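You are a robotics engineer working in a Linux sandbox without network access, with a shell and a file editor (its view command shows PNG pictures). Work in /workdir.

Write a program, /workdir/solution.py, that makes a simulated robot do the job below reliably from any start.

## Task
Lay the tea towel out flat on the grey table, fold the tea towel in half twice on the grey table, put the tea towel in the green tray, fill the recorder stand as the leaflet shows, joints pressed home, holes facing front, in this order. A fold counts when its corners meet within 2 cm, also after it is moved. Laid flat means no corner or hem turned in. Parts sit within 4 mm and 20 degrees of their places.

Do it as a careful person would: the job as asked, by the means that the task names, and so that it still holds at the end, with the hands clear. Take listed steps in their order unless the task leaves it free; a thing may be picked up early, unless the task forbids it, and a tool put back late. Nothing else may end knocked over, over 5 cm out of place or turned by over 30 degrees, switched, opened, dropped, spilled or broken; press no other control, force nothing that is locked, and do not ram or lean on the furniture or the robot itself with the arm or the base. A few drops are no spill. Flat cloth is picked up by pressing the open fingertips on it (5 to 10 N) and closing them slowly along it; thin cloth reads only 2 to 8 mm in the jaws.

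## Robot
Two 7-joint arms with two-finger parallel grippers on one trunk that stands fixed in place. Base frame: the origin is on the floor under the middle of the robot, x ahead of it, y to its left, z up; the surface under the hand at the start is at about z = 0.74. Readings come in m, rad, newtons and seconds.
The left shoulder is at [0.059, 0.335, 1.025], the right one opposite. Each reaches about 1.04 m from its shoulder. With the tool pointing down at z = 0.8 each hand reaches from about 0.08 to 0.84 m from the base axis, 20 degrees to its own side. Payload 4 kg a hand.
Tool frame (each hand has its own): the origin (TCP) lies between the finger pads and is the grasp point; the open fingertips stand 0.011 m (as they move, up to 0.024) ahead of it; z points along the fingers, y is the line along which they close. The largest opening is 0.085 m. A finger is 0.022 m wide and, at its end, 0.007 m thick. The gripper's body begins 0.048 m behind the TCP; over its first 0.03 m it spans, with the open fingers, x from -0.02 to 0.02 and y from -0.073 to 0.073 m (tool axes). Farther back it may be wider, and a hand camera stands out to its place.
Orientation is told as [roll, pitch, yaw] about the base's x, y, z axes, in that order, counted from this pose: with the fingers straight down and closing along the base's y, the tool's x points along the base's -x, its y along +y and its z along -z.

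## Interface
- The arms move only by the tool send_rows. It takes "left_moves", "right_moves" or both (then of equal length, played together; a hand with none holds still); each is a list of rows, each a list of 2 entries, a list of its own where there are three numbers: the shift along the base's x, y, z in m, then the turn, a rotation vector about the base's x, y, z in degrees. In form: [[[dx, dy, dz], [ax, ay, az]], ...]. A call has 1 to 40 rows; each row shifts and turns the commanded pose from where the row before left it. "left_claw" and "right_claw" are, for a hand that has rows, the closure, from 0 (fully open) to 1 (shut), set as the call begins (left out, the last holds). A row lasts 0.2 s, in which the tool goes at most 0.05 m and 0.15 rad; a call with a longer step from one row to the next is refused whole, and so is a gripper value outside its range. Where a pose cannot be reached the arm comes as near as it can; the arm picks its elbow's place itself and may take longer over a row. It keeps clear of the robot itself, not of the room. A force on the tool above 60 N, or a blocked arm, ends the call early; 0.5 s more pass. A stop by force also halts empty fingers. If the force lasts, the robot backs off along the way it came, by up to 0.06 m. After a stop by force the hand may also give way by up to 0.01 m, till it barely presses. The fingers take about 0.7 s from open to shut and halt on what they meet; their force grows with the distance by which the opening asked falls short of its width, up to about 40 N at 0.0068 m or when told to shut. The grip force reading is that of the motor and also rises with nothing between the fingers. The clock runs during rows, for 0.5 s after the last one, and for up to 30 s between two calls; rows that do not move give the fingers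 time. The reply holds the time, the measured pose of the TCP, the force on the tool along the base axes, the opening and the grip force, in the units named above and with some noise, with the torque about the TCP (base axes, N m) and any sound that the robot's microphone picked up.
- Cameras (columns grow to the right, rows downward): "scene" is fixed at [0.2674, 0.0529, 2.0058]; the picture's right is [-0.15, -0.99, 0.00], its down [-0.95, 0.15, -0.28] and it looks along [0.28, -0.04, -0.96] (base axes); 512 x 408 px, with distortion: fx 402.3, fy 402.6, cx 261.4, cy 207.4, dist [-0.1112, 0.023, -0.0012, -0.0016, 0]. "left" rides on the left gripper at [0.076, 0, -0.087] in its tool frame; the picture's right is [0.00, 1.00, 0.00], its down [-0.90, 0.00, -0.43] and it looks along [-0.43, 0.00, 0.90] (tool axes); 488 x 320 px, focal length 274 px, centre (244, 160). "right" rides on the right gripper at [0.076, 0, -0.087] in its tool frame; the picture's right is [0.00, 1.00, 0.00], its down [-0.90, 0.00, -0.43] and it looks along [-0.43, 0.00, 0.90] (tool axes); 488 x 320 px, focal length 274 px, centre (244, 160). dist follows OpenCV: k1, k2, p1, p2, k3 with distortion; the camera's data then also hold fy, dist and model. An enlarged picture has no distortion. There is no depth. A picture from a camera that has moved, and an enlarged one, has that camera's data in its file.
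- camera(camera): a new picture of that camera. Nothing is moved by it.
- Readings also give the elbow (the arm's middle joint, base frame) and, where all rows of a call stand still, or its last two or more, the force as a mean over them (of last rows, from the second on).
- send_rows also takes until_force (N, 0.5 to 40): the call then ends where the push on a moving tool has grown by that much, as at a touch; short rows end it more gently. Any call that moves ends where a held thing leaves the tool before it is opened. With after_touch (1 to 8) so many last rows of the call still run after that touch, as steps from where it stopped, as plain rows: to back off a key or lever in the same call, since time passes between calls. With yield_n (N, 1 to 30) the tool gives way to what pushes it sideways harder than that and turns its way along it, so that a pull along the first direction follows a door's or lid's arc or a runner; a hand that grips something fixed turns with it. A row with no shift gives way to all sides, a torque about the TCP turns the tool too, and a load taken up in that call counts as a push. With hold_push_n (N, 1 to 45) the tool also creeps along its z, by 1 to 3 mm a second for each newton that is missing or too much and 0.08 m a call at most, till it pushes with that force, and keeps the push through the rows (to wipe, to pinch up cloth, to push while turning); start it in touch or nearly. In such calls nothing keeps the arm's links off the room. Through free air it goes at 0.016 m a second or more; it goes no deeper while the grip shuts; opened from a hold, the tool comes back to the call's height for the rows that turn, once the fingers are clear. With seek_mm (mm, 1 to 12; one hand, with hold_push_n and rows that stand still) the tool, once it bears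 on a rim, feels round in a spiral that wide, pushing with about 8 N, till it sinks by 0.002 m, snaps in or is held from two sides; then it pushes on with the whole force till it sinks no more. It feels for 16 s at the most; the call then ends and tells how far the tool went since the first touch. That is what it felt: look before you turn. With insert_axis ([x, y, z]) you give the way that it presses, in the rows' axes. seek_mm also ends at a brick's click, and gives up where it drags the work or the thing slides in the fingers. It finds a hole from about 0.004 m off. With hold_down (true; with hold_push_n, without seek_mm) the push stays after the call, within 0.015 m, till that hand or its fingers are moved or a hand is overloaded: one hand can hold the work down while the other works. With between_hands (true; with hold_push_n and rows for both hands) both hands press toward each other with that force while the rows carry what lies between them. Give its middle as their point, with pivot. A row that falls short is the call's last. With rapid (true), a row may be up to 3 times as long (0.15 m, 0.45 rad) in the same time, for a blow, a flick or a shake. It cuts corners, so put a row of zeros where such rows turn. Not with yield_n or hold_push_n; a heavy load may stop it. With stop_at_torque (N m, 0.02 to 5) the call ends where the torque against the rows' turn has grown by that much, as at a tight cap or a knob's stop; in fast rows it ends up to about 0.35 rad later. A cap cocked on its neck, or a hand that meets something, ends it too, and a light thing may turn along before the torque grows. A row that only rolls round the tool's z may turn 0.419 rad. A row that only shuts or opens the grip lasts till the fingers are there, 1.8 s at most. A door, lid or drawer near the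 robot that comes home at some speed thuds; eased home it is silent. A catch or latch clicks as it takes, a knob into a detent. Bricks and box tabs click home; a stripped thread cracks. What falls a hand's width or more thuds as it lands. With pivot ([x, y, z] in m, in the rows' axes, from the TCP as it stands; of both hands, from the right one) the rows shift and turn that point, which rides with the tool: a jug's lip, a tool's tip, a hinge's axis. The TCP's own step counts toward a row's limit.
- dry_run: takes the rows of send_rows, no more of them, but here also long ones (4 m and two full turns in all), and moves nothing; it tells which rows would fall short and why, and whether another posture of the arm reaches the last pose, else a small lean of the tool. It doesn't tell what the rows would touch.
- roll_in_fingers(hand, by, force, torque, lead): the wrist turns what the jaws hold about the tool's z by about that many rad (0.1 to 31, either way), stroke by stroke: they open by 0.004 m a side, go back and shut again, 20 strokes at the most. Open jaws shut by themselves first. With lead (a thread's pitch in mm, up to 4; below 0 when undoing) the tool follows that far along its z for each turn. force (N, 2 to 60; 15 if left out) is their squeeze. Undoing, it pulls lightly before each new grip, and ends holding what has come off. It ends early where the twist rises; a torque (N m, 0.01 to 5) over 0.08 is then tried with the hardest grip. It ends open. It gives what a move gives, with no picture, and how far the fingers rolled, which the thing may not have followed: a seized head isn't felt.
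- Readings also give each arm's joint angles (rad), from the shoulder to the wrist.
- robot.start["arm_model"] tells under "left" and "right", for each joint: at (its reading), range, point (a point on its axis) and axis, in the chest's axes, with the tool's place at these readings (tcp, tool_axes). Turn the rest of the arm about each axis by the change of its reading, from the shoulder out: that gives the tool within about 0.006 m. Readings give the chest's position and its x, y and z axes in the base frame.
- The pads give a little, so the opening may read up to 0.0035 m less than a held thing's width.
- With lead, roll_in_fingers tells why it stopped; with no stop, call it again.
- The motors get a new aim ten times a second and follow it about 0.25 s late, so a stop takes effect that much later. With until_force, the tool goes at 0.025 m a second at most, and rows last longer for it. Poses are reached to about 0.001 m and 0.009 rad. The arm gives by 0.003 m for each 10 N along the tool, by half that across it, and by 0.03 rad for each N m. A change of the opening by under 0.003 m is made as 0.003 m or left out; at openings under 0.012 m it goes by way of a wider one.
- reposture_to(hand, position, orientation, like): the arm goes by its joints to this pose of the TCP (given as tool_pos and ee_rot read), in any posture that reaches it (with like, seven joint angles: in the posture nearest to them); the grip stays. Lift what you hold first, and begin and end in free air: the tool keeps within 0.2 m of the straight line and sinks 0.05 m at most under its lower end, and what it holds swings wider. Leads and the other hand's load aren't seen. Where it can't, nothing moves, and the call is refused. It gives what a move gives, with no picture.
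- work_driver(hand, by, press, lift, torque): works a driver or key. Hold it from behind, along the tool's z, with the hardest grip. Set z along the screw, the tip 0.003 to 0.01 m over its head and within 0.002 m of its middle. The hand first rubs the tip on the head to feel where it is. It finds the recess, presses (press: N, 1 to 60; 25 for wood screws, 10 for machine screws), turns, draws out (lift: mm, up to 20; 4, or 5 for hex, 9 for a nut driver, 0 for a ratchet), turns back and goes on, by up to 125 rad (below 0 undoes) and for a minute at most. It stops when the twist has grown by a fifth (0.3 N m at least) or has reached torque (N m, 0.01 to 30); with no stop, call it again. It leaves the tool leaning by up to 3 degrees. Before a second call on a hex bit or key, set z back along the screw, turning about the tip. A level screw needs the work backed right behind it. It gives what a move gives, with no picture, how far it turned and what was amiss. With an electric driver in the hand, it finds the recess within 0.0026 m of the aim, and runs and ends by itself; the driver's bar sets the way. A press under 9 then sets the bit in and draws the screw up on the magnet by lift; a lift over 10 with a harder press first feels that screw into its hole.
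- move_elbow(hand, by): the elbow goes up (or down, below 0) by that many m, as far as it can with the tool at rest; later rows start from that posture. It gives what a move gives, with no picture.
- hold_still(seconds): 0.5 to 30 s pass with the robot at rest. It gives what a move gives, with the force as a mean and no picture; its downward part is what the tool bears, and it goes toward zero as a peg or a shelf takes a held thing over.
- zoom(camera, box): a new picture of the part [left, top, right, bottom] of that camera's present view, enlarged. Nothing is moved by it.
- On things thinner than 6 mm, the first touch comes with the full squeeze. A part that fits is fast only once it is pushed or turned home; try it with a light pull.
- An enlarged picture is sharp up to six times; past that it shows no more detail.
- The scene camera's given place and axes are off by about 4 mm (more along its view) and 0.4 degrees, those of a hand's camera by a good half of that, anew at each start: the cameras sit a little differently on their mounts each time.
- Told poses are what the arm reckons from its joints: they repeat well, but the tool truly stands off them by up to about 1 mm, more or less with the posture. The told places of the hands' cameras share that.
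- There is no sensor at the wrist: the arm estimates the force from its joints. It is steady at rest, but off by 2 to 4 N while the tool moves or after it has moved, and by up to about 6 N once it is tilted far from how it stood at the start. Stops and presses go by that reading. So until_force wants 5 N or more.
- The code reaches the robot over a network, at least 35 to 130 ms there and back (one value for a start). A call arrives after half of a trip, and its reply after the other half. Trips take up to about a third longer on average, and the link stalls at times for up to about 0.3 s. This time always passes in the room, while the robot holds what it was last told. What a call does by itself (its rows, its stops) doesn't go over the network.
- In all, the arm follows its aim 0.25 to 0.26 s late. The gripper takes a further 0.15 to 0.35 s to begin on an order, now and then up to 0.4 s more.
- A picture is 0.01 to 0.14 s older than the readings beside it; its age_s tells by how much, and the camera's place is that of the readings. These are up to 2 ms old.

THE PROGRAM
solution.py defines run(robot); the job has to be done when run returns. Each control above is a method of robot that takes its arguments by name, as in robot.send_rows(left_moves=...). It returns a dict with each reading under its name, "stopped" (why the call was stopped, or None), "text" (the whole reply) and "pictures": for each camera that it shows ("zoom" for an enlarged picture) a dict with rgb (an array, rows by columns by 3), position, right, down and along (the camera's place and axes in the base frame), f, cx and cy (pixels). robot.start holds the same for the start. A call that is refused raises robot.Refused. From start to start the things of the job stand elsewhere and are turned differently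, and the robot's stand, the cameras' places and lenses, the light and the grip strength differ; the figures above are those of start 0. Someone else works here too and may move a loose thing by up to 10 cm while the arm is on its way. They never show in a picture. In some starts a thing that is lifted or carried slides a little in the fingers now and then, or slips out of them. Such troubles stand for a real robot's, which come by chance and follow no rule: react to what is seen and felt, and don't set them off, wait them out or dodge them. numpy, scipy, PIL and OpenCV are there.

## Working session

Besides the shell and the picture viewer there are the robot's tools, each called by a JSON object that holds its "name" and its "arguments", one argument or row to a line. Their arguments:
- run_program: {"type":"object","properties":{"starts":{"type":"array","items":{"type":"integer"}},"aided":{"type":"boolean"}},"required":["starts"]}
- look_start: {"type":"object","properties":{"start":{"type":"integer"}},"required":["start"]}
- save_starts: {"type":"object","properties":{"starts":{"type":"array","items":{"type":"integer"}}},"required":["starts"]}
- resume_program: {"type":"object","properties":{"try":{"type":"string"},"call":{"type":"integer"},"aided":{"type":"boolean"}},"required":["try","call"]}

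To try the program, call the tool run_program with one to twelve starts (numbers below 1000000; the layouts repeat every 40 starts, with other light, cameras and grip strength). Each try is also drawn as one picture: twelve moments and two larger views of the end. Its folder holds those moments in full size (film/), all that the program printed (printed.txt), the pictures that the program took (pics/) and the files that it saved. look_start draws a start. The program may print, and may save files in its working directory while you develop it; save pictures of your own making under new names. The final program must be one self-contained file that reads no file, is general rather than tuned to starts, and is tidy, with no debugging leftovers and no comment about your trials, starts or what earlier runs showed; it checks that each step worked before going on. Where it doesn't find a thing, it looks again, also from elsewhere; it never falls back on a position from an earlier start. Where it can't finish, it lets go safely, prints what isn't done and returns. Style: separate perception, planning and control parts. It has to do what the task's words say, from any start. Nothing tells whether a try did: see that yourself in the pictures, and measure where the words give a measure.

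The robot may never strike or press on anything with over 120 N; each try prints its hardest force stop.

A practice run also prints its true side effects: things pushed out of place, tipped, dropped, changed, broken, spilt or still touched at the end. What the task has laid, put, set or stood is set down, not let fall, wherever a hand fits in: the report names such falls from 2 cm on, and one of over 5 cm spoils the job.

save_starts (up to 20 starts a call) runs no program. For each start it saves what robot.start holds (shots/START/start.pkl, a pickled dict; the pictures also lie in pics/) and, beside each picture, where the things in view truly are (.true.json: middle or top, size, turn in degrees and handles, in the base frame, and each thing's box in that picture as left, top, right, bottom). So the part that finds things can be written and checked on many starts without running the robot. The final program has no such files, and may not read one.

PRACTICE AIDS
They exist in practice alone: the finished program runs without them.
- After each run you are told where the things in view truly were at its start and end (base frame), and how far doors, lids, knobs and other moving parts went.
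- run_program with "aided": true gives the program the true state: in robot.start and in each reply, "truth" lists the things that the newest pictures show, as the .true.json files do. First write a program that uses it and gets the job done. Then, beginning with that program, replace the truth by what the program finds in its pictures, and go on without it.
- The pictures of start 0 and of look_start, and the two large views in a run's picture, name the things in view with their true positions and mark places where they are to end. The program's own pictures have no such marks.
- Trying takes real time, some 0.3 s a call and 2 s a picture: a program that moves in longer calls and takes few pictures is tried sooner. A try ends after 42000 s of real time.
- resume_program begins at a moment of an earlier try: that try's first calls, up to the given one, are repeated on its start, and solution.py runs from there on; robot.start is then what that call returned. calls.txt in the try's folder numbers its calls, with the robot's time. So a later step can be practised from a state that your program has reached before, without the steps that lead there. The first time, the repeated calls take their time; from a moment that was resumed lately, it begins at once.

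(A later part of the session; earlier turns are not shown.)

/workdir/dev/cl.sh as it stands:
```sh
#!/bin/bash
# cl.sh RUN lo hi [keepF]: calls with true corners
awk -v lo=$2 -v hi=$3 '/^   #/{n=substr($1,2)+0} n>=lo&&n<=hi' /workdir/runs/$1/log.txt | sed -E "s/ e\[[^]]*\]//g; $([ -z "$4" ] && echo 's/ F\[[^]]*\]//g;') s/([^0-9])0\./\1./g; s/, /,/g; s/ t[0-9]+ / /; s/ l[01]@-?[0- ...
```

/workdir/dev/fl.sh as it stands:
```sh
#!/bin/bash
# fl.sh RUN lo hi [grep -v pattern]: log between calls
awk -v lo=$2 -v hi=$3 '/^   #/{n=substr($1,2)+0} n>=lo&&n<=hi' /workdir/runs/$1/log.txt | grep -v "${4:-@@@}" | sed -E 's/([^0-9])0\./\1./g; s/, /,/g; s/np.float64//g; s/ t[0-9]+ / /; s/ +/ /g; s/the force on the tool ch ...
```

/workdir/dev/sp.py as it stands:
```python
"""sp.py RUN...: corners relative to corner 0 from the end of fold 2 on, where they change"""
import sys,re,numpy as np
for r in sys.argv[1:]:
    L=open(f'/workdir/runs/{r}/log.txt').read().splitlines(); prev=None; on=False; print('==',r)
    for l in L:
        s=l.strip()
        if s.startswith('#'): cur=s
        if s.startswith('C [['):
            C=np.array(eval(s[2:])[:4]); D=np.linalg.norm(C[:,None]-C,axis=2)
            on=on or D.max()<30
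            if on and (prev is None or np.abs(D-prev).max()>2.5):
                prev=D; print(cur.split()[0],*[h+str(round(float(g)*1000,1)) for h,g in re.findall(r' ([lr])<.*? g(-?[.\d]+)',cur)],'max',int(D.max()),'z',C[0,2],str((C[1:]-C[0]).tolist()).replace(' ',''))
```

```bash
cd /workdir && cat src/90_recorder.py
```

```text
PECKS = [np.zeros(2)] + [reach * heading(angle) for reach, count in ((0.0015, 6), (0.003, 12))
                         for angle in np.arange(count) * 360 / count]
BELOW = {'middle': 'foot', 'head': 'middle'}
FIRST_PUSH = {'rod': 6, 'foot': 40, 'middle': 16, 'head': 16}


class RecorderJob(Worker):
    """Fills the stand with the right hand, in the leaflet's order; the left hand only looks on."""

    def __init__(self, arms, scene):
        super().__init__(arms, scene)
        self.hold = None
        self.doubted = set()

    @property
    def pose(self):
        return self.arms.pose('right')

    @property
    def held(self):
        part, pose = self.hold
        return carried(part, pose, self.pose)

    def run(self):
        """Returns what is left undone."""
        self.survey_board()
        undone = {}
        for key in LEAFLET_ORDER:
            try:
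                if self.hold:
                    raise Trouble('the hand is not free')
                if (BELOW.get(key[0]), key[1]) in undone:
                    raise Trouble('the joint below it is missing')
                self.fit(key)
            except Trouble as trouble:
                undone[key] = f'the {key[1]} {key[0]} is not in the stand ({trouble})'
        return list(undone.values())

    def views_round(self, place, distance):
        pictures = (self.look('right', at_height(place, TABLE_Z + 0.06), yaw, 30, distance) for yaw in (325, 250, 110, 35))
        return [picture for picture in pictures if picture]

    def survey_board(self):
        """Finds the board anew, and all loose parts on and about it."""
        pictures = self.views_round(self.scene.board.origin, 0.38)
        self.arms.tune('right', pictures)
        pictures = [self.arms.tuned('right', picture.data) for picture in pictures]
        self.scene.board = find_board(pictures, self.scene.table) or self.scene.board
        grid = Grid(self.scene.board, (0.56, 0.44), 0.003)
        self.scene.loose = {key: part for key, part in self.scene.loose.items()
                            if box_distance(*grid.frame.local(part.middle), (0.4, 0.3)) > 0}
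        for key in sorted(LEAFLET_ORDER, key=lambda key: -PROFILES[key[0]][0, -1]):
            if key not in self.scene.fitted and key not in self.scene.loose:
                self.note(key, self.scene.search(pictures, key, grid))

    def note(self, key, part):
        self.scene.loose.pop(key, None)
        if part:
            self.scene.loose[key] = part

    def seek(self, key):
        """Looks for a part that is not where it was last seen: about the board, then all over the table."""
        self.survey_board()
        for place in (self.scene.stand.origin, self.scene.table.world([-0.08, 0.12])):
            if key not in self.scene.loose:
                self.note(key, self.scene.search(self.views_round(place, 0.42), key, Grid(Frame(place, 0), (0.6, 0.7), 0.003)))
        if key not in self.scene.loose:
            raise Trouble('it was not found')

    def look_on(self, *view):
        """The left hand's picture, in a list that is empty if there is no place to look from."""
        picture = None
        with contextlib.suppress(Trouble):
            picture = self.look('left', *view)
        self.travel('left', REST['left'])
        return [picture] if picture else []

    def look_at(self, part, yaw):
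        return self.look('right', part.at(0.55 * part.length), yaw, 40, 0.2 + part.length / 2, part.length + 0.02,
                         self.scene.parts((part.kind, part.colour)))

    def from_aside(self, part):
        return self.look_on(part.middle, self.scene.stand.angle + 280, 55, 0.36, part.length + 0.05)

    def stand_has_moved(self):
        """Looks for the stand from aside, and notes where it is if that is elsewhere."""
        pictures = self.look_on(at_height(self.scene.stand.origin, STAND_TOP_Z), 280, 40, 0.5) + [self.arms.picture('right')]
        stand = find_stand(pictures, self.scene.table)
        if stand is None:
            raise Trouble('the stand was not found')
        stand = refitted_stand(pictures, stand)[0]
        moved = np.abs(stand.corners(STAND_SIZE) - self.scene.stand.corners(STAND_SIZE)).max() > 0.005
        if moved:
            self.scene.stand = stand
        return moved

    def fit(self, key):
        """Brings one part onto its seat and makes sure of it there."""
        last = Trouble('no grip on it suits its seat')
        for _ in range(12):
            try:
                log('FIT', key)  # DBG
                if key not in self.scene.fitted:
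                    self.advance(key)
                if key in self.scene.fitted:
                    return self.make_sure(self.scene.seat(*key))
            except Trouble as trouble:
                log('TROUBLE', trouble)  # DBG
                last = trouble
                self.recover()
        raise last

    def advance(self, key):
        """Seats the part, or sets it down for a new grip if it lies or faces the wrong way, or else moves what hems it in."""
        part = self.inspect(key)
        transfer = plan_next_move(self.scene, part, self.pose.yaw)
        if transfer is None:
            part = self.inspect(self.neighbour(part))
            transfer = plan_next_move(self.scene, part, self.pose.yaw, to_seat=False)
        log('plan', transfer)  # DBG
        if transfer is None:
            raise Trouble('there is no room to take it')
        self.take(part, transfer)
        if transfer.seats:
            self.seat(transfer)
        else:
            self.set_down(transfer)

    def neighbour(self, part):
        """The loose part that most hems this one in."""
        apart = {key: part.distance(other.base[None])[0] for key, other in self.scene.loose.items() if other is not part}
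        if min(apart.values(), default=1) > 0.12:
            raise Trouble('there is no room to take it')
        return min(apart, key=apart.get)

    def recover(self):
        """Backs off and sets down what the hand still holds."""
        raised = eased('right', self.pose.shifted(0.06 * UP), most=10)
        if raised and raised.p[2] < 1.15:
            self.arms.move({'right': raised})
        if self.hold and self.arms.gap('right') > 0.0015:
            spots = free_spots(self.scene, self.held, lying=self.held.axis[2] < 0.5)
            transfer = plan_putting(self.scene, self.held, self.pose, spots)
            if transfer is None:
                raise Trouble('there is no room to set it down')
            self.set_down(transfer)
        elif self.hold:
            self.note((self.held.kind, self.held.colour), None)
        self.hold = None

    def inspect(self, key):
        """Looks closely at a loose part, from one side after another till its holes show."""
        if key not in self.scene.loose:
            self.seek(key)
        part, pictures = self.scene.loose[key], []
        first = bearing(part.axis) + 60 if not part.upright else self.scene.board.angle if part.front is None else bearing(-part.front)
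        yaws = [first + turn for turn in (0, 120, 240, 180, 60, 300)]
        while yaws:
            picture = self.look_at(part, yaws.pop(0))
            if picture is None:
                continue
            pictures.append(picture)
            part = refitted(pictures, part, 0.002, *((0.0002, 1 if part.kind == 'rod' else 0.1) if part.upright else (0.001, 2)))
            log('inspect', part, agreement([picture], [part], 'base'), self.true(key))  # DBG
            if not shows(pictures, part):
                if len(pictures) == 1:
                    continue
                self.note(key, None)
                raise Trouble('it is not where it was seen')
            if part.kind == 'rod' or not part.upright:
                yaws = yaws if len(pictures) == 1 else []
                continue
            front = hole_direction(picture, part)
            if front is not None:
                settled = part.front is not None or abs(wrap(bearing(front) - bearing(picture.position - part.base))) < 50
                part, yaws = replace(part, front=front), [] if settled else [bearing(-front)]
        self.note(key, part)
        return part

    def take(self, part, transfer):
        self.grip(part, transfer)
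        self.arms.go({'right': self.pose.shifted(0.045 * UP)}, step=0.012)
        self.check_hold()

    def grip(self, part, transfer):
        """Checks from just above that the part is still there, and grips it. Glare may hide it, so it is doubted only once."""
        key = part.kind, part.colour
        self.travel('right', transfer.take.shifted(0.075 * UP), hand_balls(transfer.opening), key, opening=transfer.opening)
        picture = self.arms.close_up('right', part.middle, 0.14)
        log('hover', agreement([picture], [refitted([picture], part, 0.001, 0.0002, 0.1)], 'base', .003), refitted([picture], part, 0.001, 0.0002, 0.1), self.true(key))  # DBG
        if key not in self.doubted and not shows([picture], refitted([picture], part, 0.001, 0.0002, 0.1)):
            self.doubted.add(key)
            raise Trouble('it has been moved')
        self.arms.move({'right': transfer.take}, step=0.015, until_force=12)
        if not self.arms.arrived({'right': transfer.take}):
            raise Trouble('the fingers met something')
        self.arms.stay(['right'], opening=0)
        axis = unit(part.axis - (part.axis @ self.pose.axes[:, 1]) * self.pose.axes[:, 1])
        middle = part.at((self.pose.p - part.base) @ part.axis)
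        centred = part.moved(-self.pose.local(middle)[1] * self.pose.axes[:, 1],
                             Rotation.align_vectors([axis], [part.axis])[0].as_matrix(), middle)
        self.hold = centred, self.pose
        self.check_hold()

    def check_hold(self):
        if self.arms.gap('right') < 0.0015:
            raise Trouble('it is not in the fingers')

    def carry(self, transfer):
        self.travel('right', hover_pose(transfer), loaded_balls(self.pose, self.held), (self.held.kind, self.held.colour))
        self.check_hold()

    def look_at_held(self, seat):
        """Sees how the part sits in the fingers; returns the hand's own pictures."""
        aside = self.from_aside(self.held)
        pictures = [self.arms.picture('right'), self.arms.close_up('right', (self.held.base + seat.base) / 2, 0.11)]
        self.check_hold()
        end_on = length(np.cross(pictures[0].position - self.held.base, self.held.axis)) < 0.035
        if aside or not end_on:
            part, fit = refitted_in_hand(aside if end_on else pictures, aside, self.held, self.pose.p, self.pose.axes)
            log('in hand', self.pose.local(part.base) - self.pose.local(self.held.base), fit, len(aside), part, self.true((part.kind, part.colour)))  # DBG
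            if fit > SEEN:
                self.hold = part, self.pose
        return pictures

    def poise(self, target, above):
        """Holds the part in line with the target, a little above it."""
        goal = target.moved(above * UP)
        pose = bringing(self.pose, self.held, goal, self.pose.yaw)
        self.arms.go({'right': pose.shifted(0.004 * UP)}, {'right': pose}, step=0.015)
        for _ in range(3):
            miss = (goal.base - self.held.base)[:2]
            if length(miss) > 0.0005:
                self.arms.move({'right': self.pose.shifted(miss)})

    def push_down(self, by, force, step=0.003):
        """Lowers the hand by so much at most; returns whether it met that force."""
        return bool(self.arms.move({'right': self.pose.shifted(-by * UP)}, step=step, until_force=force))

    def release(self, opening):
        self.arms.stay(['right'], opening=opening)
        self.hold = None
        way = [self.pose.shifted(0.04 * UP), eased('right', self.pose.shifted(0.075 * UP))]
        self.arms.move(*({'right': pose} for pose in way if pose), step=0.02)

    def set_down(self, transfer):
        """Stands or lays the held part on the table."""
        self.carry(transfer)
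        target = replace(transfer.target, front=None)
        self.poise(target, 0.012)
        self.push_down(0.03, 6, 0.002)
        self.note((target.kind, target.colour), replace(target, base=at_height(self.held.base, target.base[2]), front=self.held.front))
        self.arms.stay(['right'], opening=transfer.opening + 0.01)
        self.arms.move({'right': self.pose.backed(0.04)}, step=0.02)
        self.release(transfer.opening + 0.01)

    def bring_to_stand(self, transfer):
        """Carries the part above its seat, and after the stand if that has been moved; returns the seat."""
        key = self.held.kind, self.held.colour
        for _ in range(3):
            self.carry(transfer)
            pictures = self.look_at_held(transfer.target)
            joints = [self.scene.seat(kind, colour) for kind, colour in self.scene.fitted if kind != 'rod']
            stand, fit = refitted_stand(pictures, self.scene.stand, joints)
            log('stand', stand, fit, self.arms.truth.get('recorder stand', {}).get('centre'))  # DBG
            if fit > SEEN:
                self.scene.stand = stand
            if fit > SEEN or not self.stand_has_moved():
                seat = self.scene.seat(*key)
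                return replace(seat, base=socket_place(pictures[-1], seat.base)) if seat.kind == 'rod' else seat
            transfer = plan_putting(self.scene, self.held, self.pose, [self.scene.seat(*key)])
            if transfer is None:
                break
        raise Trouble('the stand has been moved')

    def seat(self, transfer):
        """Feels the held part onto its seat, pushes it home and lets go of it."""
        seat = self.bring_to_stand(transfer)
        rod, depth = seat.kind == 'rod', FIT_DEPTH[seat.kind]
        short = lambda: self.held.base[2] - seat.base[2]
        self.arms.heard = ''
        for peck in PECKS:
            self.poise(seat.moved(at_height(peck, 0.0)), depth + 0.004)
            met = self.push_down(short() + 0.016, FIRST_PUSH[seat.kind])
            self.check_hold()
            log('short', short())  # DBG
            if not met and self.arms.force('right')[2] < 8:
                raise Trouble('its seat was not felt')
            if short() < depth - (0.008 if rod else 0.003):
                break
        else:
            raise Trouble('it did not go in')
        if seat.kind in BELOW and 'snap' not in self.arms.heard:
            self.push_down(short() + 0.018, 40, 0.002)
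            log('short', short())  # DBG
        self.note((seat.kind, seat.colour), None)
        self.scene.fitted.append((seat.kind, seat.colour))
        self.release(transfer.opening)

    def make_sure(self, seat):
        """Checks a part on its seat; presses it home and turns its holes to the front if need be."""
        if self.height_over(seat) > 0.004 or (seat.kind in BELOW and 'snap' not in self.arms.heard):
            self.press_home(seat)
            if self.height_over(seat) > 0.007:
                raise Trouble('it does not go home')
        if seat.kind != 'rod':
            picture = self.look_at(seat, bearing(-seat.front))
            front = picture and hole_direction(picture, refitted([picture], seat, 0.002, 0.0002, 0.1))
            log('front', front is not None and wrap(bearing(front) - bearing(seat.front)), self.true((seat.kind, seat.colour)))  # DBG
            if front is not None and abs(wrap(bearing(front) - bearing(seat.front))) > 10:
                self.twist(replace(seat, front=front), seat)
                raise Trouble('its holes do not face front')

    def height_over(self, seat):
        """How far above its seat a part stands that has been let go there."""
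        pictures = [self.arms.close_up('right', seat.middle, 0.14), *self.from_aside(seat)]
        found = refitted_on_seat(pictures, seat, FIT_DEPTH[seat.kind])
        marks = [agreement(own, [found], 'base', 0.002) for own in (pictures, pictures[:1], pictures[-1:])]
        log('seated', found, found.base[2] - seat.base[2], np.array(marks), self.true((seat.kind, seat.colour)))  # DBG
        if max(marks) < SEEN * (1.7 if seat.kind == 'rod' else 1):
            self.scene.fitted.remove((seat.kind, seat.colour))
            raise Trouble('it is not on its seat')
        return found.base[2] - seat.base[2]

    def press_home(self, seat):
        """Presses on the part's top with the fingertips, harder than the grip could."""
        log('PRESS')  # DBG
        opening, pose = 0.015 * (seat.kind == 'foot'), pressing(self.scene, seat, self.pose.yaw)
        self.travel('right', pose, hand_balls(WIDEST), (seat.kind, seat.colour), opening=opening)
        self.arms.stay(['right'], 2)
        self.push_down(FIT_DEPTH[seat.kind] + 0.04, 6 if seat.kind == 'rod' else 40, 0.0025)
        self.release(opening)

    def twist(self, part, seat):
        log('TWIST')  # DBG
        transfer = plan_transfer(self.scene, part, clear_grasps(self.scene, part), [seat], self.pose.yaw)
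        if transfer:
            self.grip(part, transfer)
            pose, self.hold = bringing(self.pose, self.held, replace(self.held, front=seat.front), self.pose.yaw), None
            self.arms.move({'right': pose})
            self.release(transfer.opening)

    def true(self, key):  # DBG
        t = self.arms.truth.get('cleaning rod' if key[0] == 'rod' else f'{key[1]} {key[0]} joint')  # DBG
        return t and ('T', t['centre'], t['tilt'], wrap(t['yaw'] - 90))  # DBG
```

```bash
cd /workdir && cat src/50_reach.py src/55_scene.py
```

```text
# ============================================================================
# Planning
# ============================================================================

SHOULDER = {'left': np.array([0.06, 0.335, 1.025]), 'right': np.array([0.06, -0.335, 1.025])}
UPPER_ARM, FOREARM, WRIST_TO_TCP = 0.421, 0.314, 0.31
WIDEST = 0.0853
CAMERA_IN_TOOL = np.array([0.076, 0.0, -0.087])
CAMERA_TILT = 25.5
DOWN_AXES = np.diag([-1.0, 1.0, -1.0])


def lean_matrix(lean):
    return turned([lean[1], -lean[0], 0], 1)


class Pose:
    """A tool pose: turned by `yaw` about the vertical, then tipped so that the fingers point toward `lean`.

    The length of `lean` is the angle from straight down. At yaw 180 the camera is on the far side.
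    """

    def __init__(self, p, yaw=180.0, lean=(0, 0)):
        self.p, self.yaw, self.lean = np.array(p, float), float(yaw), np.array(lean, float)
        self.axes = lean_matrix(self.lean) @ turned(UP, self.yaw) @ DOWN_AXES

    @staticmethod
    def of(p, axes, near_yaw=180.0):
        lean = unit(axes[:2, 2]) * np.degrees(np.arccos(np.clip(-axes[2, 2], -1, 1)))
        upright = lean_matrix(lean).T @ axes @ DOWN_AXES
        return Pose(p, near_yaw + wrap(bearing(upright[:, 0]) - near_yaw), lean)

    def shifted(self, by):
        return Pose(self.p + (at_height(by, 0.0) if len(by) == 2 else by), self.yaw, self.lean)

    def at_z(self, z):
        return Pose(at_height(self.p, z), self.yaw, self.lean)

    def backed(self, by):
        return self.shifted(-by * self.axes[:, 2])

    def toward(self, other, t):
        return Pose(self.p + t * (other.p - self.p), self.yaw + t * (other.yaw - self.yaw),
                    self.lean + t * (other.lean - self.lean))

    def turn_to(self, other):
        return abs(other.yaw - self.yaw) + length(other.lean - self.lean)

    def world(self, points):
        return self.p + np.asarray(points) @ self.axes.T

    def local(self, points):
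        return (np.asarray(points) - self.p) @ self.axes

    def __repr__(s): return f'<{np.round(s.p, 4).tolist()} y{s.yaw:.0f} l{length(s.lean):.0f}@{bearing(s.lean):.0f}>'  # DBG


def middle_yaw(hand, pose):
    """The yaw at which the last wrist joint is in the middle of its range."""
    return 180 + bearing(pose.backed(WRIST_TO_TCP).p - SHOULDER[hand])


def wrist_span(hand, pose):
    return length(pose.backed(WRIST_TO_TCP).p - SHOULDER[hand])


def forearm_to(wrist):
    """The direction of the forearm, elbow up, for a wrist that far from its shoulder."""
    span, along = length(wrist), unit(wrist)
    foot = (UPPER_ARM ** 2 - FOREARM ** 2 + span ** 2) / (2 * span)
    return unit((span - foot) * along - np.sqrt(UPPER_ARM ** 2 - foot ** 2) * unit(UP - along[2] * along))


def in_reach(hand, pose, twist=158):
    """Whether the arm gets to the pose elbow up, with room in its joints.

    The wrist has to stay bent downward: where it straightens, the elbow swings out sideways.
    """
    wrist = pose.p - WRIST_TO_TCP * pose.axes[:, 2] - SHOULDER[hand]
    near_trunk = wrist[0] < 0.08 + 0.1 * max(0, -SIDE[hand] * wrist[1])
    if near_trunk or not 0.31 < length(wrist) < 0.71 or abs(pose.yaw - 180 - bearing(wrist)) > twist:
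        return False
    forearm, outward = forearm_to(wrist), at_height(unit(wrist[:2]), 0.0)
    under = forearm[2] * outward - (forearm @ outward) * UP
    return forearm @ pose.axes[:, 2] > np.cos(np.radians(108)) and under @ pose.axes[:, 2] > 0.2


def eased(hand, pose, way=None, most=50):
    """The pose, leaned no more than the arm needs: along `way`, else along the line from the shoulder."""
    way = unit((pose.p - SHOULDER[hand])[:2]) if way is None else way
    options = (Pose(pose.p, pose.yaw, pose.lean + way * lean) for lean in sorted(range(-most, most + 1, 2), key=abs))
    return next((option for option in options if in_reach(hand, option, twist=np.inf)), None)


def unwound(hand, pose):
    """The same pose with its yaw inside the last joint's range."""
    middle = middle_yaw(hand, pose)
    return Pose(pose.p, middle + wrap(pose.yaw - middle), pose.lean)


def eye(target, yaw, tilt, distance):
    """The pose whose camera looks at the target along `yaw`, `tilt` away from straight down."""
    pose = Pose(np.zeros(3), yaw, heading(yaw) * (tilt - CAMERA_TILT))
    sight = lean_matrix(heading(yaw) * tilt) @ -UP
    return pose.shifted(np.asarray(target) - sight * distance - pose.world(CAMERA_IN_TOOL))


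def finger_reach(opening):
    """How far the fingertips stand ahead of the TCP."""
    return np.sqrt(0.0571 ** 2 - (opening / 2 - 0.0051) ** 2) - 0.032


def hand_balls(opening):
    """Balls (x, y, z, radius in the tool frame) that fill the fingers, the gripper, the camera and the wrist."""
    inner, tip = opening / 2, finger_reach(opening)
    links = [((inner + 0.0035, tip - 0.0035), (inner + 0.008, tip - 0.04), 0.011, 0.004),
             ((inner + 0.008, tip - 0.04), (inner + 0.0255, tip - 0.051), 0.0135, 0.007),
             ((inner + 0.0255, tip - 0.051), (0.062, -0.08), 0.0135, 0.007),
             ((inner + 0.008, tip - 0.046), (0.0132, -0.077), 0.0195, 0.007)]
    balls = [(x, side * y, z, radius) for start, end, half_width, radius in links for y, z in np.linspace(start, end, 5)
             for x in np.linspace(radius - half_width, half_width - radius, 3) for side in (1, -1)]
    balls += [(0, y, -0.1, 0.034) for y in (-0.012, 0.012)] + [(0, 0, z, 0.046) for z in np.arange(-0.33, -0.12, 0.025)]
    balls += [(x, y, -0.102, 0.02) for x in (-0.038, 0.055, 0.08) for y in (-0.012, 0.012)]
    return np.array(balls)


def placed(balls, pose):
    return np.column_stack([pose.world(balls[:, :3]), balls[:, 3]])


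@dataclass(eq=False)
class Block:
    """An upright box to keep clear of."""
    frame: Frame
    size: np.ndarray
    top: float

    def distance(self, points):
        return outside(*(np.abs(self.frame.local(points)) - np.asarray(self.size) / 2).T, points[:, 2] - self.top)


class Tent(Block):
    """A folded card that stands on its two long edges."""

    def distance(self, points):
        x, y = np.abs(self.frame.local(points)).T
        slope = unit([self.top - TABLE_Z, self.size[0] / 2])
        return outside(x * slope[0] + (points[:, 2] - self.top) * slope[1] - 0.01, y - self.size[1] / 2 - 0.01,
                       points[:, 2] - self.top)


class OtherHand:
    """The hand that stays where it is, with the margin that the robot keeps from it."""

    def __init__(self, pose):
        self.balls = placed(np.array([(0, 0, z, 0.085) for z in np.arange(-0.33, 0, 0.05)] + [(0.06, 0, -0.1, 0.07)]), pose)

    def distance(self, points):
        return (np.linalg.norm(points[:, None] - self.balls[:, :3], axis=2) - self.balls[:, 3]).min(1)


def clearance(balls, obstacles):
    return min((float((thing.distance(balls[:, :3]) - balls[:, 3]).min()) for thing in obstacles), default=1.0)


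def room_blocks(table):
    """The walls behind and to the right of the table, and the robot's own stand."""
    return [Block(Frame(table.world([TABLE_SIZE[0] / 2 + 0.5, 0]), table.angle), (1, 4), 3),
            Block(Frame(table.world([0, -TABLE_SIZE[1] / 2 - 0.5]), table.angle), (4, 1), 3),
            Block(Frame(np.zeros(2), 0), (0.35, 0.94), 0.75)]


class Chain:
    """An arm's joints, for foreseeing where its elbow goes."""

    def __init__(self, model, chest):
        self.zero, self.axes = np.array(model['at']), np.array(model['axis'], float)
        self.points = np.vstack([model['point'], model['tcp']]) + chest

    def joints(self, angles):
        points, axes = self.points.copy(), self.axes.copy()
        for i, angle in enumerate(np.degrees(angles - self.zero)):
            turn = turned(axes[i], angle)
            points[i + 1:] = points[i] + (points[i + 1:] - points[i]) @ turn.T
            axes[i + 1:] = axes[i + 1:] @ turn.T
        return points, axes

    def jacobian(self, angles):
        points, axes = self.joints(angles)
        return np.vstack([np.cross(axes, points[7] - points[:7]).T, axes.T])

    def safe_rows(self, angles, rows, walls):
        """How many of the rows can run before the elbow has swung too far aside or toward a wall."""
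        angles = np.array(angles, float)
        for count, (shift, turn) in enumerate(rows):
            for _ in range(2):
                angles += np.linalg.pinv(self.jacobian(angles), 0.01) @ np.r_[shift, np.radians(turn)] / 2
            shoulder, elbow, wrist = self.joints(angles)[0][[1, 3, 5]]
            aside = unit(np.cross(UP, wrist - shoulder))
            swing = (elbow - shoulder) @ aside
            room, best = (clearance(np.array([[*place, 0]]), walls) for place in (elbow, elbow - swing * aside))
            if abs(swing) > 0.15 or abs(angles[2]) > 0.8 or room < min(0.11, best - 0.025):
                return count
        return len(rows)

    def untwisting(self, angles):
        """Postures, all with the same tool pose, that take the twist out of the upper arm and so raise the elbow."""
        angles, count, postures = np.array(angles, float), int(abs(angles[2]) / 0.45) + 1, []
        step = -angles[2] / count / 10
        for _ in range(count):
            for _ in range(10):
                jacobian = self.jacobian(angles)
                angles += np.insert(np.linalg.pinv(np.delete(jacobian, 2, 1), 0.01) @ (-step * jacobian[:, 2]), 2, step)
            postures.append(angles.copy())
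        return postures


def way_clearance(poses, balls, obstacles):
    """The least clearance along straight legs between poses."""
    steps = [a.toward(b, t) for a, b in zip(poses, poses[1:])
             for t in np.linspace(0, 1, int(length(b.p - a.p) / 0.012 + a.turn_to(b) / 8) + 2)]
    return clearance(np.concatenate([placed(balls, pose) for pose in steps]), obstacles)


def route(hand, start, goal, balls, obstacles):
    """Poses that lead up, across and down to the goal, no higher than need be; None if there is no way."""
    def climb(pose, z):
        return [eased(hand, pose.at_z(level)) for level in np.linspace(pose.p[2], z, int((z - pose.p[2]) / 0.09) + 2)[1:]]

    walls = obstacles[:2]
    beside_wall = min(clearance(placed(balls, pose), walls) for pose in (start, goal))
    for bulge in (0, 0.1):
        for z in np.arange(max(start.p[2], goal.p[2]), 1.35, 0.025):
            up, down = climb(start, z), climb(goal, z)
            if None in up + down:
                break
            ends = [pose.shifted([0, bulge]) for pose in (up[-1], down[-1])]
            across = [eased(hand, ends[0].toward(ends[1], t)) for t in (np.linspace(0, 1, 5) if bulge else (0.25, 0.5, 0.75))]
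            level = [up[-1], *across, down[-1]]
            if None not in across and way_clearance(level, balls, obstacles[2:]) > 0.022 \
                    and way_clearance(level, balls, walls) > min(0.022, beside_wall - 0.003):
                return [*up, *across, *down[::-1], goal]
    return None


def viewpoint(hand, target, yaw, tilt, distance, obstacles, screens=()):
    """A clear, reachable camera pose near the one asked for, with no screen before the target; None if there is none."""
    changes = sorted(itertools.product(range(-40, 41, 10), range(-30, 21, 5), range(0, 21, 4)),
                     key=lambda c: abs(c[0]) + 2 * abs(c[1]) + 2 * c[2])
    balls = hand_balls(WIDEST)
    for more_yaw, more_tilt, farther in changes:
        pose = unwound(hand, eye(target, yaw + more_yaw, tilt + more_tilt, distance + farther / 100))
        sight = np.column_stack([np.linspace(target, pose.world(CAMERA_IN_TOOL), 30)[2:], np.full(28, 0.012)])
        if in_reach(hand, pose) and clearance(placed(balls, pose), obstacles) > 0.03 and clearance(sight, screens) > 0:
            return pose
    return None


SEAT_Z = {'rod': STAND_TOP_Z, 'foot': STAND_TOP_Z, 'middle': STAND_TOP_Z + 0.046, 'head': STAND_TOP_Z + 0.202}
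LEAFLET_ORDER = [('rod', 'orange')] + [(kind, colour) for kind in ('foot', 'middle', 'head') for colour in COLOURS]


@dataclass(eq=False)
class Scene:
    """What is known of the things on the table."""
    table: Frame
    tray: Frame
    leaflet: Frame
    stand: Frame
    board: Frame
    loose: dict = field(default_factory=dict)
    fitted: list = field(default_factory=list)

    def seat(self, kind, colour):
        """The part as it sits in the stand."""
        return Part(kind, colour, at_height(self.stand.world([SEAT_X[colour], 0]), SEAT_Z[kind]),
                    front=None if kind == 'rod' else at_height(-heading(self.stand.angle), 0.0))

    def support(self, place):
        """The height of the table, or of the board or stand that lies on it there."""
        for frame, size, top in ((self.board, BOARD_SIZE, BOARD_TOP_Z), (self.stand, STAND_SIZE, STAND_TOP_Z)):
            if box_distance(*frame.local(place), size) < 0.008:
                return top
        return TABLE_Z

    def parts(self, but=None):
        known = {**self.loose, **{key: self.seat(*key) for key in self.fitted}}
        return [part for key, part in known.items() if key != but]

    def search(self, pictures, key, grid):
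        """Looks for a loose part in the pictures, away from the things that could be taken for it."""
        places = grid.points.reshape(-1, 2)
        allowed = (box_distance(*self.leaflet.local(places).T, LEAFLET_SIZE) > -0.02) \
            & (box_distance(*self.table.local(places).T, TABLE_SIZE) < 0)
        for other in self.parts(key) + stand_discs(self.stand):
            if other.colour == key[1]:
                allowed &= other.distance(at_height(places, other.middle[2])) > 0.008
        return find_part(pictures, *key, grid, allowed.reshape(grid.shape), self.support)

    def obstacles(self, but=None):
        """All that a hand has to keep clear of, save the table top and the thing named."""
        things = room_blocks(self.table) + self.parts(but) + [
            Tent(self.leaflet, LEAFLET_SIZE, TABLE_Z + LEAFLET_HEIGHT), Block(self.stand, STAND_SIZE, STAND_TOP_Z),
            Block(self.board, BOARD_SIZE, BOARD_TOP_Z if self.loose or self.fitted else BOARD_TOP_Z + 0.21)]
        things += [Part('peg', 'black', at_height(self.stand.world([x, 0]), STAND_TOP_Z + 0.006)) for x in SEAT_X.values()]
        things += [Part('peg', 'wood', at_height(self.board.world([x, y]), BOARD_TOP_Z))
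                   for x in np.arange(-2, 3) * 0.064 for y in (-0.034, 0.034)]
        return things + ([Block(self.tray, TRAY_SIZE, TRAY_RIM_Z)] if but != 'tray' else [])
```

```bash
cd /workdir && W=260 dev/fl.sh 096_start47 203 210; echo; W=260 dev/fl.sh 096_start47 697 701; echo ; dev/cl.sh 096_start41 150 175;  python dev/sp.py 096_start41 096_start44; ls -la --time-style=full-iso runs/096_start4*/{state.pkl,views.pkl,film.png}
```

```text
 #205 l<[.6496,.0893,.7859] y176 l33@-93> F[1.4,-2.2,2.6] g.004 e[.41,.26,1.24] r<[.6483,-.0199,.7869] y86 l0@-121> F[.1,5.2,.2] g.0025 e[.37,-.12,1.21] 
 C [[644,85,38],[657,77,28],[658,93,51],[649,82,32],.791]
 #206 l<[.6474,.096,.7804] y175 l33@-95> F[.3,.2,.9] g.0248 e[.42,.26,1.24] r<[.6416,-.0206,.7869] y85 l0@-95> F[.0,.8,-1.3] g.0251 e[.37,-.12,1.22] 
 C [[639,97,23],[649,87,14],[647,102,33],[644,93,16],.788]
 #207 l<[.6504,.1396,.8473] y175 l33@-95> F[1.7,1.0,2.3] g.0248 e[.4,.29,1.27] r<[.6422,-.0201,.8665] y85 l0@-31> F[-.8,-.7,-.8] g.0251 e[.35,-.13,1.25] 
 C [[639,105,7],[646,93,8],[647,108,21],[642,98,5],.787]
 #208 l<[.5078,.0214,1.2727] y180 l50@-1> F[.1,.1,1.7] g.0853 e[.08,.27,1.44] the arm was blocked (arm near the other arm); the
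 C [[639,105,7],[646,93,8],[647,108,21],[642,98,5],.787]
TROUBLE stopped in row 20 (left hand): the arm was blocked (arm near the other arm); the commanded pose is now the measured one
 #209 l<[.5074,.0219,1.2723] y180 l50@-1> F[1.2,.7,2.2] g.0403 e[.08,.27,1.44] r<[.642,-.02,.8664] y85 l0@-31> F[.6,-.5,.4] g.0403 e[.35,-.13,1.25] 
 C [[639,105,7],[646,93,8],[647,108,21],[642,98,5],.787]
 #210 l<[.5075,.2301,1.2719] y180 l51@-1> F[1.8,.4,1.6] g.0403 e[.04,.45,1.43] 
 C [[639,105,7],[646,93,8],[647,108,21],[642,98,5],.787]

 #697 l<[.6486,.0877,.7855] y175 l33@-95> F[.1,-1.1,1.9] g.004 e[.42,.32,1.24] r<[.6503,-.0201,.7862] y85 l0@175> F[-2.0,-.4,-.3] g.0028 e[.38,-.12,1.21] 
 C [[645,85,40],[644,88,45],[644,91,51],[643,85,38],.791]
 #698 l<[.6476,.0938,.7812] y175 l33@-94> F[.1,-1.2,1.6] g.0248 e[.42,.32,1.24] r<[.6411,-.0195,.7879] y85 l0@175> F[-1.1,-.4,-.2] g.0248 e[.37,-.12,1.22] 
 C [[634,95,25],[636,100,28],[635,101,37],[632,95,23],.777]
 #699 l<[.651,.1376,.8485] y175 l33@-94> F[.9,-1.2,1.9] g.0248 e[.4,.34,1.27] r<[.6414,-.0196,.8682] y85 l0@175> F[-2.4,.5,-2.2] g.0248 e[.36,-.13,1.25] 
 C [[630,99,8],[633,105,5],[633,108,14],[625,98,7],.765]
 #700 l<[.5067,.0206,1.2711] y180 l51@-0> F[.7,-.9,-.1] g.0853 e[.09,.28,1.44] the arm was blocked (arm near the other arm); the
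 C [[630,99,8],[633,105,5],[633,108,14],[625,98,7],.765]
TROUBLE stopped in row 20 (left hand): the arm was blocked (arm near the other arm); the commanded pose is now the measured one
 #701 l<[.5069,.0219,1.2714] y180 l51@-0> F[.7,-.7,.9] g.04 e[.09,.28,1.44] r<[.6413,-.0195,.8677] y85 l0@175> F[-1.2,1.4,-2.4] g.0397 e[.36,-.13,1.25] 
 C [[630,99,8],[633,105,5],[633,108,14],[625,98,7],.765]

 #150 l<[.3822,.2186,.7789] y182 l45@-88> g.0372  C [[661,253,2],[384,210,36],[380,210,28],[656,251,1],.776]
 #151 l<[.3822,.2248,.7745] y183 l45@-87> g.0224  C [[661,253,2],[385,209,33],[379,212,27],[656,251,1],.773]
 #152 l<[.3819,.2299,.7704] y183 l45@-87> g.0092  C [[661,253,2],[385,218,23],[373,224,20],[656,251,1],.765]
 #153 l<[.3819,.2324,.767] y182 l45@-88> g.0027  C [[661,253,2],[385,222,17],[372,224,18],[656,251,1],.764]
 #155 l<[.6366,.2441,.8099] y342 l45@-86> g.0027 r<[.6364,.0649,.8121] y26 l37@94> g.0024  C [[660,254,2],[633,235,57],[649,233,65],[655,252,1],.806]
 #158 l<[.65,.2468,.7759] y360 l45@-86> g.0027 r<[.6497,.0626,.777] y8 l40@94> g.0027  C [[660,253,2],[646,237,24],[664,239,28],[655,251,1],.773]
 #161 l<[.6501,.2431,.7802] y360 l45@-86> g.0156 r<[.648,.0669,.7816] y8 l40@94> g.0156  C [[660,252,2],[647,237,24],[664,238,33],[655,251,1],.774]
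 #162 l<[.6492,.2677,.7881] y360 l45@-86> g.0156 r<[.6507,.0431,.7894] y8 l40@94> g.0156  C [[660,253,2],[649,246,4],[664,247,7],[655,251,1],.769]
 #163 l<[.6463,.324,.8445] y360 l45@-86> g.0156 r<[.6542,-.0094,.8498] y8 l40@94> g.0156  C [[660,253,2],[649,246,4],[664,247,7],[655,251,1],.769]
 #164 l<[.6461,.3243,.8441] y270> g.0156 r<[.6544,-.0093,.8501] y90> g.0156  C [[660,253,2],[649,246,4],[664,247,7],[655,251,1],.769]
 #167 r<[.4201,-.3696,1.0998] y180> g.0156  C [[660,253,2],[649,246,4],[664,247,7],[655,251,1],.769]
 #168 l<[.5304,.1455,1.111] y180 l26@1> g.0853  C [[660,253,2],[649,246,4],[664,247,7],[655,251,1],.769]
 #170 l<[.604,.1524,.8429] y135> g.0664  C [[660,253,2],[649,246,4],[664,247,7],[655,251,1],.769]
 #171 l<[.6036,.1514,.7612] y135> g.0664  C [[661,253,2],[650,246,4],[663,248,8],[656,251,1],.769]
 #172 l<[.604,.1513,.761] y135> g.0668 9.9  C [[661,252,2],[650,246,4],[663,248,8],[656,251,1],.769]
 #173 l<[.4705,.1202,.7607] y225> g.0656 9.9  C [[381,181,0],[386,169,3],[383,182,9],[382,176,-1],.767]
 #174 l<[.4667,.1221,.7962] y225> g.0643 the held thing left the tool; the commanded pose  C [[377,180,-4],[383,167,0],[377,181,5],[379,175,-8],.767]
 #175 l<[.6995,.4608,1.1086] y180 l25@-0> g.0853  C [[377,180,-4],[383,167,0],[377,181,5],[379,175,-8],.767]
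== 096_start41
#162 l15.6 r15.6 max 15 z 2 [[-11,-7,2],[4,-6,5],[-5,-2,-1]]
#174 l64.3 max 16 z -4 [[6,-13,4],[0,1,9],[2,-5,-4]]
#200 l72.1 max 20 z 33 [[6,-6,-6],[1,5,10],[0,-4,-6]]
#205 l9.6 max 28 z 25 [[15,-10,-8],[11,12,9],[3,-2,-5]]
#230 l24.4 r24.8 max 27 z 31 [[14,-11,-11],[4,7,7],[2,-1,-5]]
#231 l24.4 r24.8 max 19 z 6 [[12,-11,2],[4,2,14],[1,-5,-1]]
== 096_start44
#169 l15.5 r16.0 max 6 z 2 [[-2,-3,2],[1,-5,3],[-2,-1,-1]]
#178 l66.5 max 13 z -5 [[1,-2,3],[2,-1,9],[2,-2,-4]]
#198 l72.0 max 13 z 35 [[1,-1,1],[-2,-1,6],[0,-5,-7]]
#203 l10.0 max 11 z 30 [[2,0,2],[1,0,5],[3,-3,-6]]
#217 l4.0 r2.7 max 9 z 271 [[1,3,0],[1,3,3],[0,-1,-5]]
#223 l24.8 r24.8 max 5 z 6 [[2,1,2],[0,-1,3],[0,-3,-1]]
-rw-r--r-- 1 agent agent   1232625 1970-01-01 00:00:00.000000000 +0000 runs/096_start41/film.png
-rw-r--r-- 1 agent agent       741 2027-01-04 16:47:05.950278405 +0000 runs/096_start41/state.pkl
-rw-r--r-- 1 agent agent  66357742 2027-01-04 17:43:12.338685470 +0000 runs/096_start41/views.pkl
-rw-r--r-- 1 agent agent   1301893 1970-01-01 00:00:00.000000000 +0000 runs/096_start44/film.png
-rw-r--r-- 1 agent agent       741 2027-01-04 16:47:11.030562617 +0000 runs/096_start44/state.pkl
-rw-r--r-- 1 agent agent  62110780 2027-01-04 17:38:48.242675817 +0000 runs/096_start44/views.pkl
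-rw-r--r-- 1 agent agent   1270167 1970-01-01 00:00:00.000000000 +0000 runs/096_start47/film.png
-rw-r--r-- 1 agent agent       741 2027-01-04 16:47:13.024155493 +0000 runs/096_start47/state.pkl
-rw-r--r-- 1 agent agent 102388924 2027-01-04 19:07:09.658869580 +0000 runs/096_start47/views.pkl
```

```bash
cd /workdir && W=230 dev/fl.sh 096_start41 530 583 "      C"
```

```text
 #530 r<[.4964,-.2434,1.1911] y353 l15@-7> F[.1,-1.4,1.1] g.0853 e[.13,-.35,1.44] 
 holes .82428676 8.0
front -.8988 ('T',[.594,-.257,1.019],1,-179.0)
FIT ('head','cream')
 #532 r<[.613,-.3613,1.1902] y57 l14@16> F[-1.0,-.3,1.1] g.0853 e[.24,-.32,1.4] 
 #533 r<[.6284,-.3762,.9511] y19 l14@20> F[-1.7,-1.1,2.4] g.0853 e[.28,-.32,1.38] 
inspect [cream head [.6964,-.3513,.8114] tilt .4@-92 front None] 1.0047 ('T',[.697,-.351,.811],0,-171.0)
 holes .8784333 -10.0
plan Transfer(take=<[.6964,-.3516,.8534] y39 l0@88>,put=<[.519,-.2603,1.061] y33 l0@0>,room=.014,seats=True)
 #535 r<[.6961,-.3512,.9288] y39 l0@39> F[.6,-1.2,-.2] g.0452 e[.39,-.3,1.29] 
hover .9166 [cream head [.6966,-.351,.8114] tilt .4@-90 front -171] ('T',[.697,-.351,.811],0,-171.0)
 #537 r<[.6968,-.3519,.8534] y39 l1@100> F[.1,.2,-.2] g.0452 e[.4,-.3,1.26] 12 
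 #538 r<[.6968,-.3518,.8537] y39 l1@100> F[-.2,.2,-.2] g.0312 e[.4,-.3,1.26] 
 #539 r<[.6965,-.3515,.8986] y39 l1@111> F[-.3,.6,-.6] g.0312 e[.4,-.3,1.28] 
 #540 r<[.6967,-.3517,1.1086] y39 l9@0> F[-1.7,.9,.7] g.0 e[.35,-.32,1.33] thud the held thing left the tool; the commanded pose 
TROUBLE stopped in row 6 (right hand): the held thing left the tool; the commanded pose is now the measured one
FIT ('head','cream')
 #541 r<[.525,-.313,1.1172] y318 l5@-32> F[.0,-1.5,.0] g.0853 e[.2,-.38,1.42] 
 #542 r<[.5209,-.3118,1.1175] y325 l4@-37> F[-.6,-.8,.1] g.0853 e[.2,-.38,1.42] 
 #544 r<[.661,-.3356,1.0627] y250 l5@68> F[-1.2,1.1,.3] g.0853 e[.34,-.38,1.34] 
 #546 r<[.6553,-.4778,1.0575] y100 l1@-60> F[-1.1,.0,-.5] g.0853 e[.36,-.39,1.32] 
 #548 r<[.5518,-.456,1.0477] y35 l5@37> F[-.1,.2,1.6] g.0853 e[.25,-.34,1.4] 
mount [.2985,.2112,-2.2439,.1864,-.0012,.1154] 696 611 2053
board score 1.5691
 find cream head [.8465,.6103,.1585,.1161] [cream head [.7742,-.2987,.7541] tilt 89.5@2 front None]
 #550 r<[.7468,-.3623,.8888] y62 l15@63> F[-1.1,-1.7,.9] g.0853 e[.41,-.36,1.25] 
inspect [cream head [.7746,-.2979,.7541] tilt 89.6@2 front None] .7948 ('T',[.774,-.299,.755],89,4.0)
 #552 r<[.7906,-.2982,.9864] y182 l16@2> F[.5,-1.1,2.1] g.0853 e[.39,-.32,1.28] 
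inspect [cream head [.7738,-.299,.7552] tilt 89.5@2 front None] 1.03 ('T',[.774,-.299,.755],89,4.0)
plan Transfer(take=<[.7946,-.3011,.772] y181 l23@27>,put=<[.5067,-.0628,.7725] y253 l22@100>,room=.0050781754687628,seats=False)
 #554 r<[.7941,-.3017,.8474] y180 l23@28> F[.0,-.7,1.5] g.04 e[.4,-.37,1.27] 
hover .904 [cream head [.7736,-.299,.7552] tilt 89.5@2 front None] ('T',[.774,-.299,.755],89,4.0)
 #556 r<[.7947,-.301,.7709] y180 l23@28> F[.0,-2.4,.9] g.04 e[.43,-.37,1.23] 12 
 #557 r<[.7949,-.3008,.7721] y181 l23@27> F[-.2,-2.5,2.0] g.0308 e[.42,-.37,1.23] 
 #558 r<[.7946,-.3007,.8168] y181 l23@27> F[-2.4,-1.1,1.3] g.0308 e[.41,-.36,1.25] 
 #559 r<[.5007,-.0828,.828] y253 l22@100> F[-.8,-2.6,-.4] g.0308 e[.34,-.33,1.34] 
 #560 r<[.5066,-.0628,.7841] y253 l22@99> F[-.8,-2.2,2.1] g.0308 e[.37,-.32,1.31] 
 #561 r<[.5067,-.0628,.7845] y253 l22@99> F[-.8,-2.2,2.1] g.0308 e[.37,-.32,1.31] 
 #562 r<[.5073,-.0622,.7721] y253 l22@99> F[-2.0,-1.8,1.9] g.0308 e[.38,-.32,1.3] 6 TOUCH
 #563 r<[.5072,-.0622,.7721] y253 l22@99> F[-1.9,-1.6,1.7] g.0496 e[.38,-.32,1.3] 
 #564 r<[.5099,-.0774,.8086] y253 l22@99> F[-1.2,-1.0,1.0] g.0496 e[.36,-.33,1.32] 
 #565 r<[.5099,-.0773,.8087] y253 l22@99> F[-1.1,-1.1,1.4] g.0496 e[.36,-.33,1.32] 
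 #566 r<[.5098,-.0772,.884] y253 l22@99> F[-2.9,-.6,.4] g.0496 e[.32,-.33,1.36] 
FIT ('head','cream')
 #567 r<[.5597,-.1176,.8909] y145 l15@145> F[.1,-1.5,-.6] g.0853 e[.34,-.23,1.32] 
inspect [cream head [.499,-.0823,.7557] tilt 89.8@75 front None] .92 ('T',[.499,-.082,.755],89,77.0)
 #569 r<[.5194,-.0058,.8903] y255 l14@-105> F[-.3,.6,.5] g.0853 e[.33,-.14,1.29] 
inspect [cream head [.499,-.082,.7553] tilt 89.4@75 front None] 1.03 ('T',[.499,-.082,.755],89,77.0)
plan Transfer(take=<[.5024,-.0692,.7666] y255 l39@-105>,put=<[.5038,-.0301,.8143] y315 l50@135>,room=.014,seats=False)
 #571 r<[.5021,-.0686,.8413] y255 l40@-105> F[1.3,-.4,.6] g.0396 e[.35,-.08,1.21] 
hover 1.03 [cream head [.4995,-.0818,.7553] tilt 89.4@75 front None] ('T',[.499,-.082,.755],89,77.0)
 #573 r<[.5025,-.0691,.7662] y255 l39@-104> F[1.5,-1.5,-.1] g.0396 e[.36,-.07,1.16] 12 
 #574 r<[.5026,-.0691,.7664] y255 l39@-104> F[1.8,-1.6,.4] g.0268 e[.36,-.07,1.16] 
 #575 r<[.5025,-.0689,.8117] y255 l39@-105> F[1.1,-.7,-1.7] g.0268 e[.35,-.08,1.19] 
 #576 r<[.5204,-.0446,.8743] y315 l50@135> F[-1.7,-.4,.0] g.0268 e[.44,-.36,1.2] the right forearm leant on something,up to 15 N
 #577 r<[.522,-.0334,.8668] y316 l48@133> F[-.5,-.3,-.8] g.0268 e[.44,-.36,1.2] the arm was blocked (forearm on something outside the right forearm leant on something,up to 51 N
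TROUBLE stopped in row 4 (right hand): the arm was blocked (forearm on something outside); the commanded pose is now the measured one
 #578 r<[.5198,-.0338,.9252] y316 l48@133> F[-1.2,-3.3,-3.0] g.0268 e[.42,-.36,1.23] the right forearm leant on something,up to 8 N
 #579 r<[.5228,-.0448,.8753] y315 l50@134> F[-.6,.2,-.2] g.0268 e[.44,-.37,1.2] the right forearm leant on something,up to 19 N
 #580 r<[.5226,-.035,.867] y316 l48@132> F[-1.0,.0,-1.5] g.0268 e[.44,-.36,1.2] the arm was blocked (forearm on something outside the right forearm leant on something,up to 68 N
 #581 l<[.4505,.3997,1.1303] y270 l0@-0> F[-1.4,1.6,1.0] g.0853 e[.14,.36,1.44] the right forearm leant on something,up to 9 N
 #582 r<[.4526,-.378,1.1279] y102 l2@119> F[-1.8,.0,-.3] g.0268 e[.15,-.34,1.44] the right forearm leant on something,up to 8 N
 #583 r<[.4485,-.3984,1.1274] y90 l0@-59> F[-1.3,.2,.0] g.0268 e[.14,-.34,1.44] 
NOTE ['the cream head is not in the stand (stopped in row 4 (right hand): the arm was blocked (forearm on something outside); the commanded pose is now the measured one)'] CALLS 583
```

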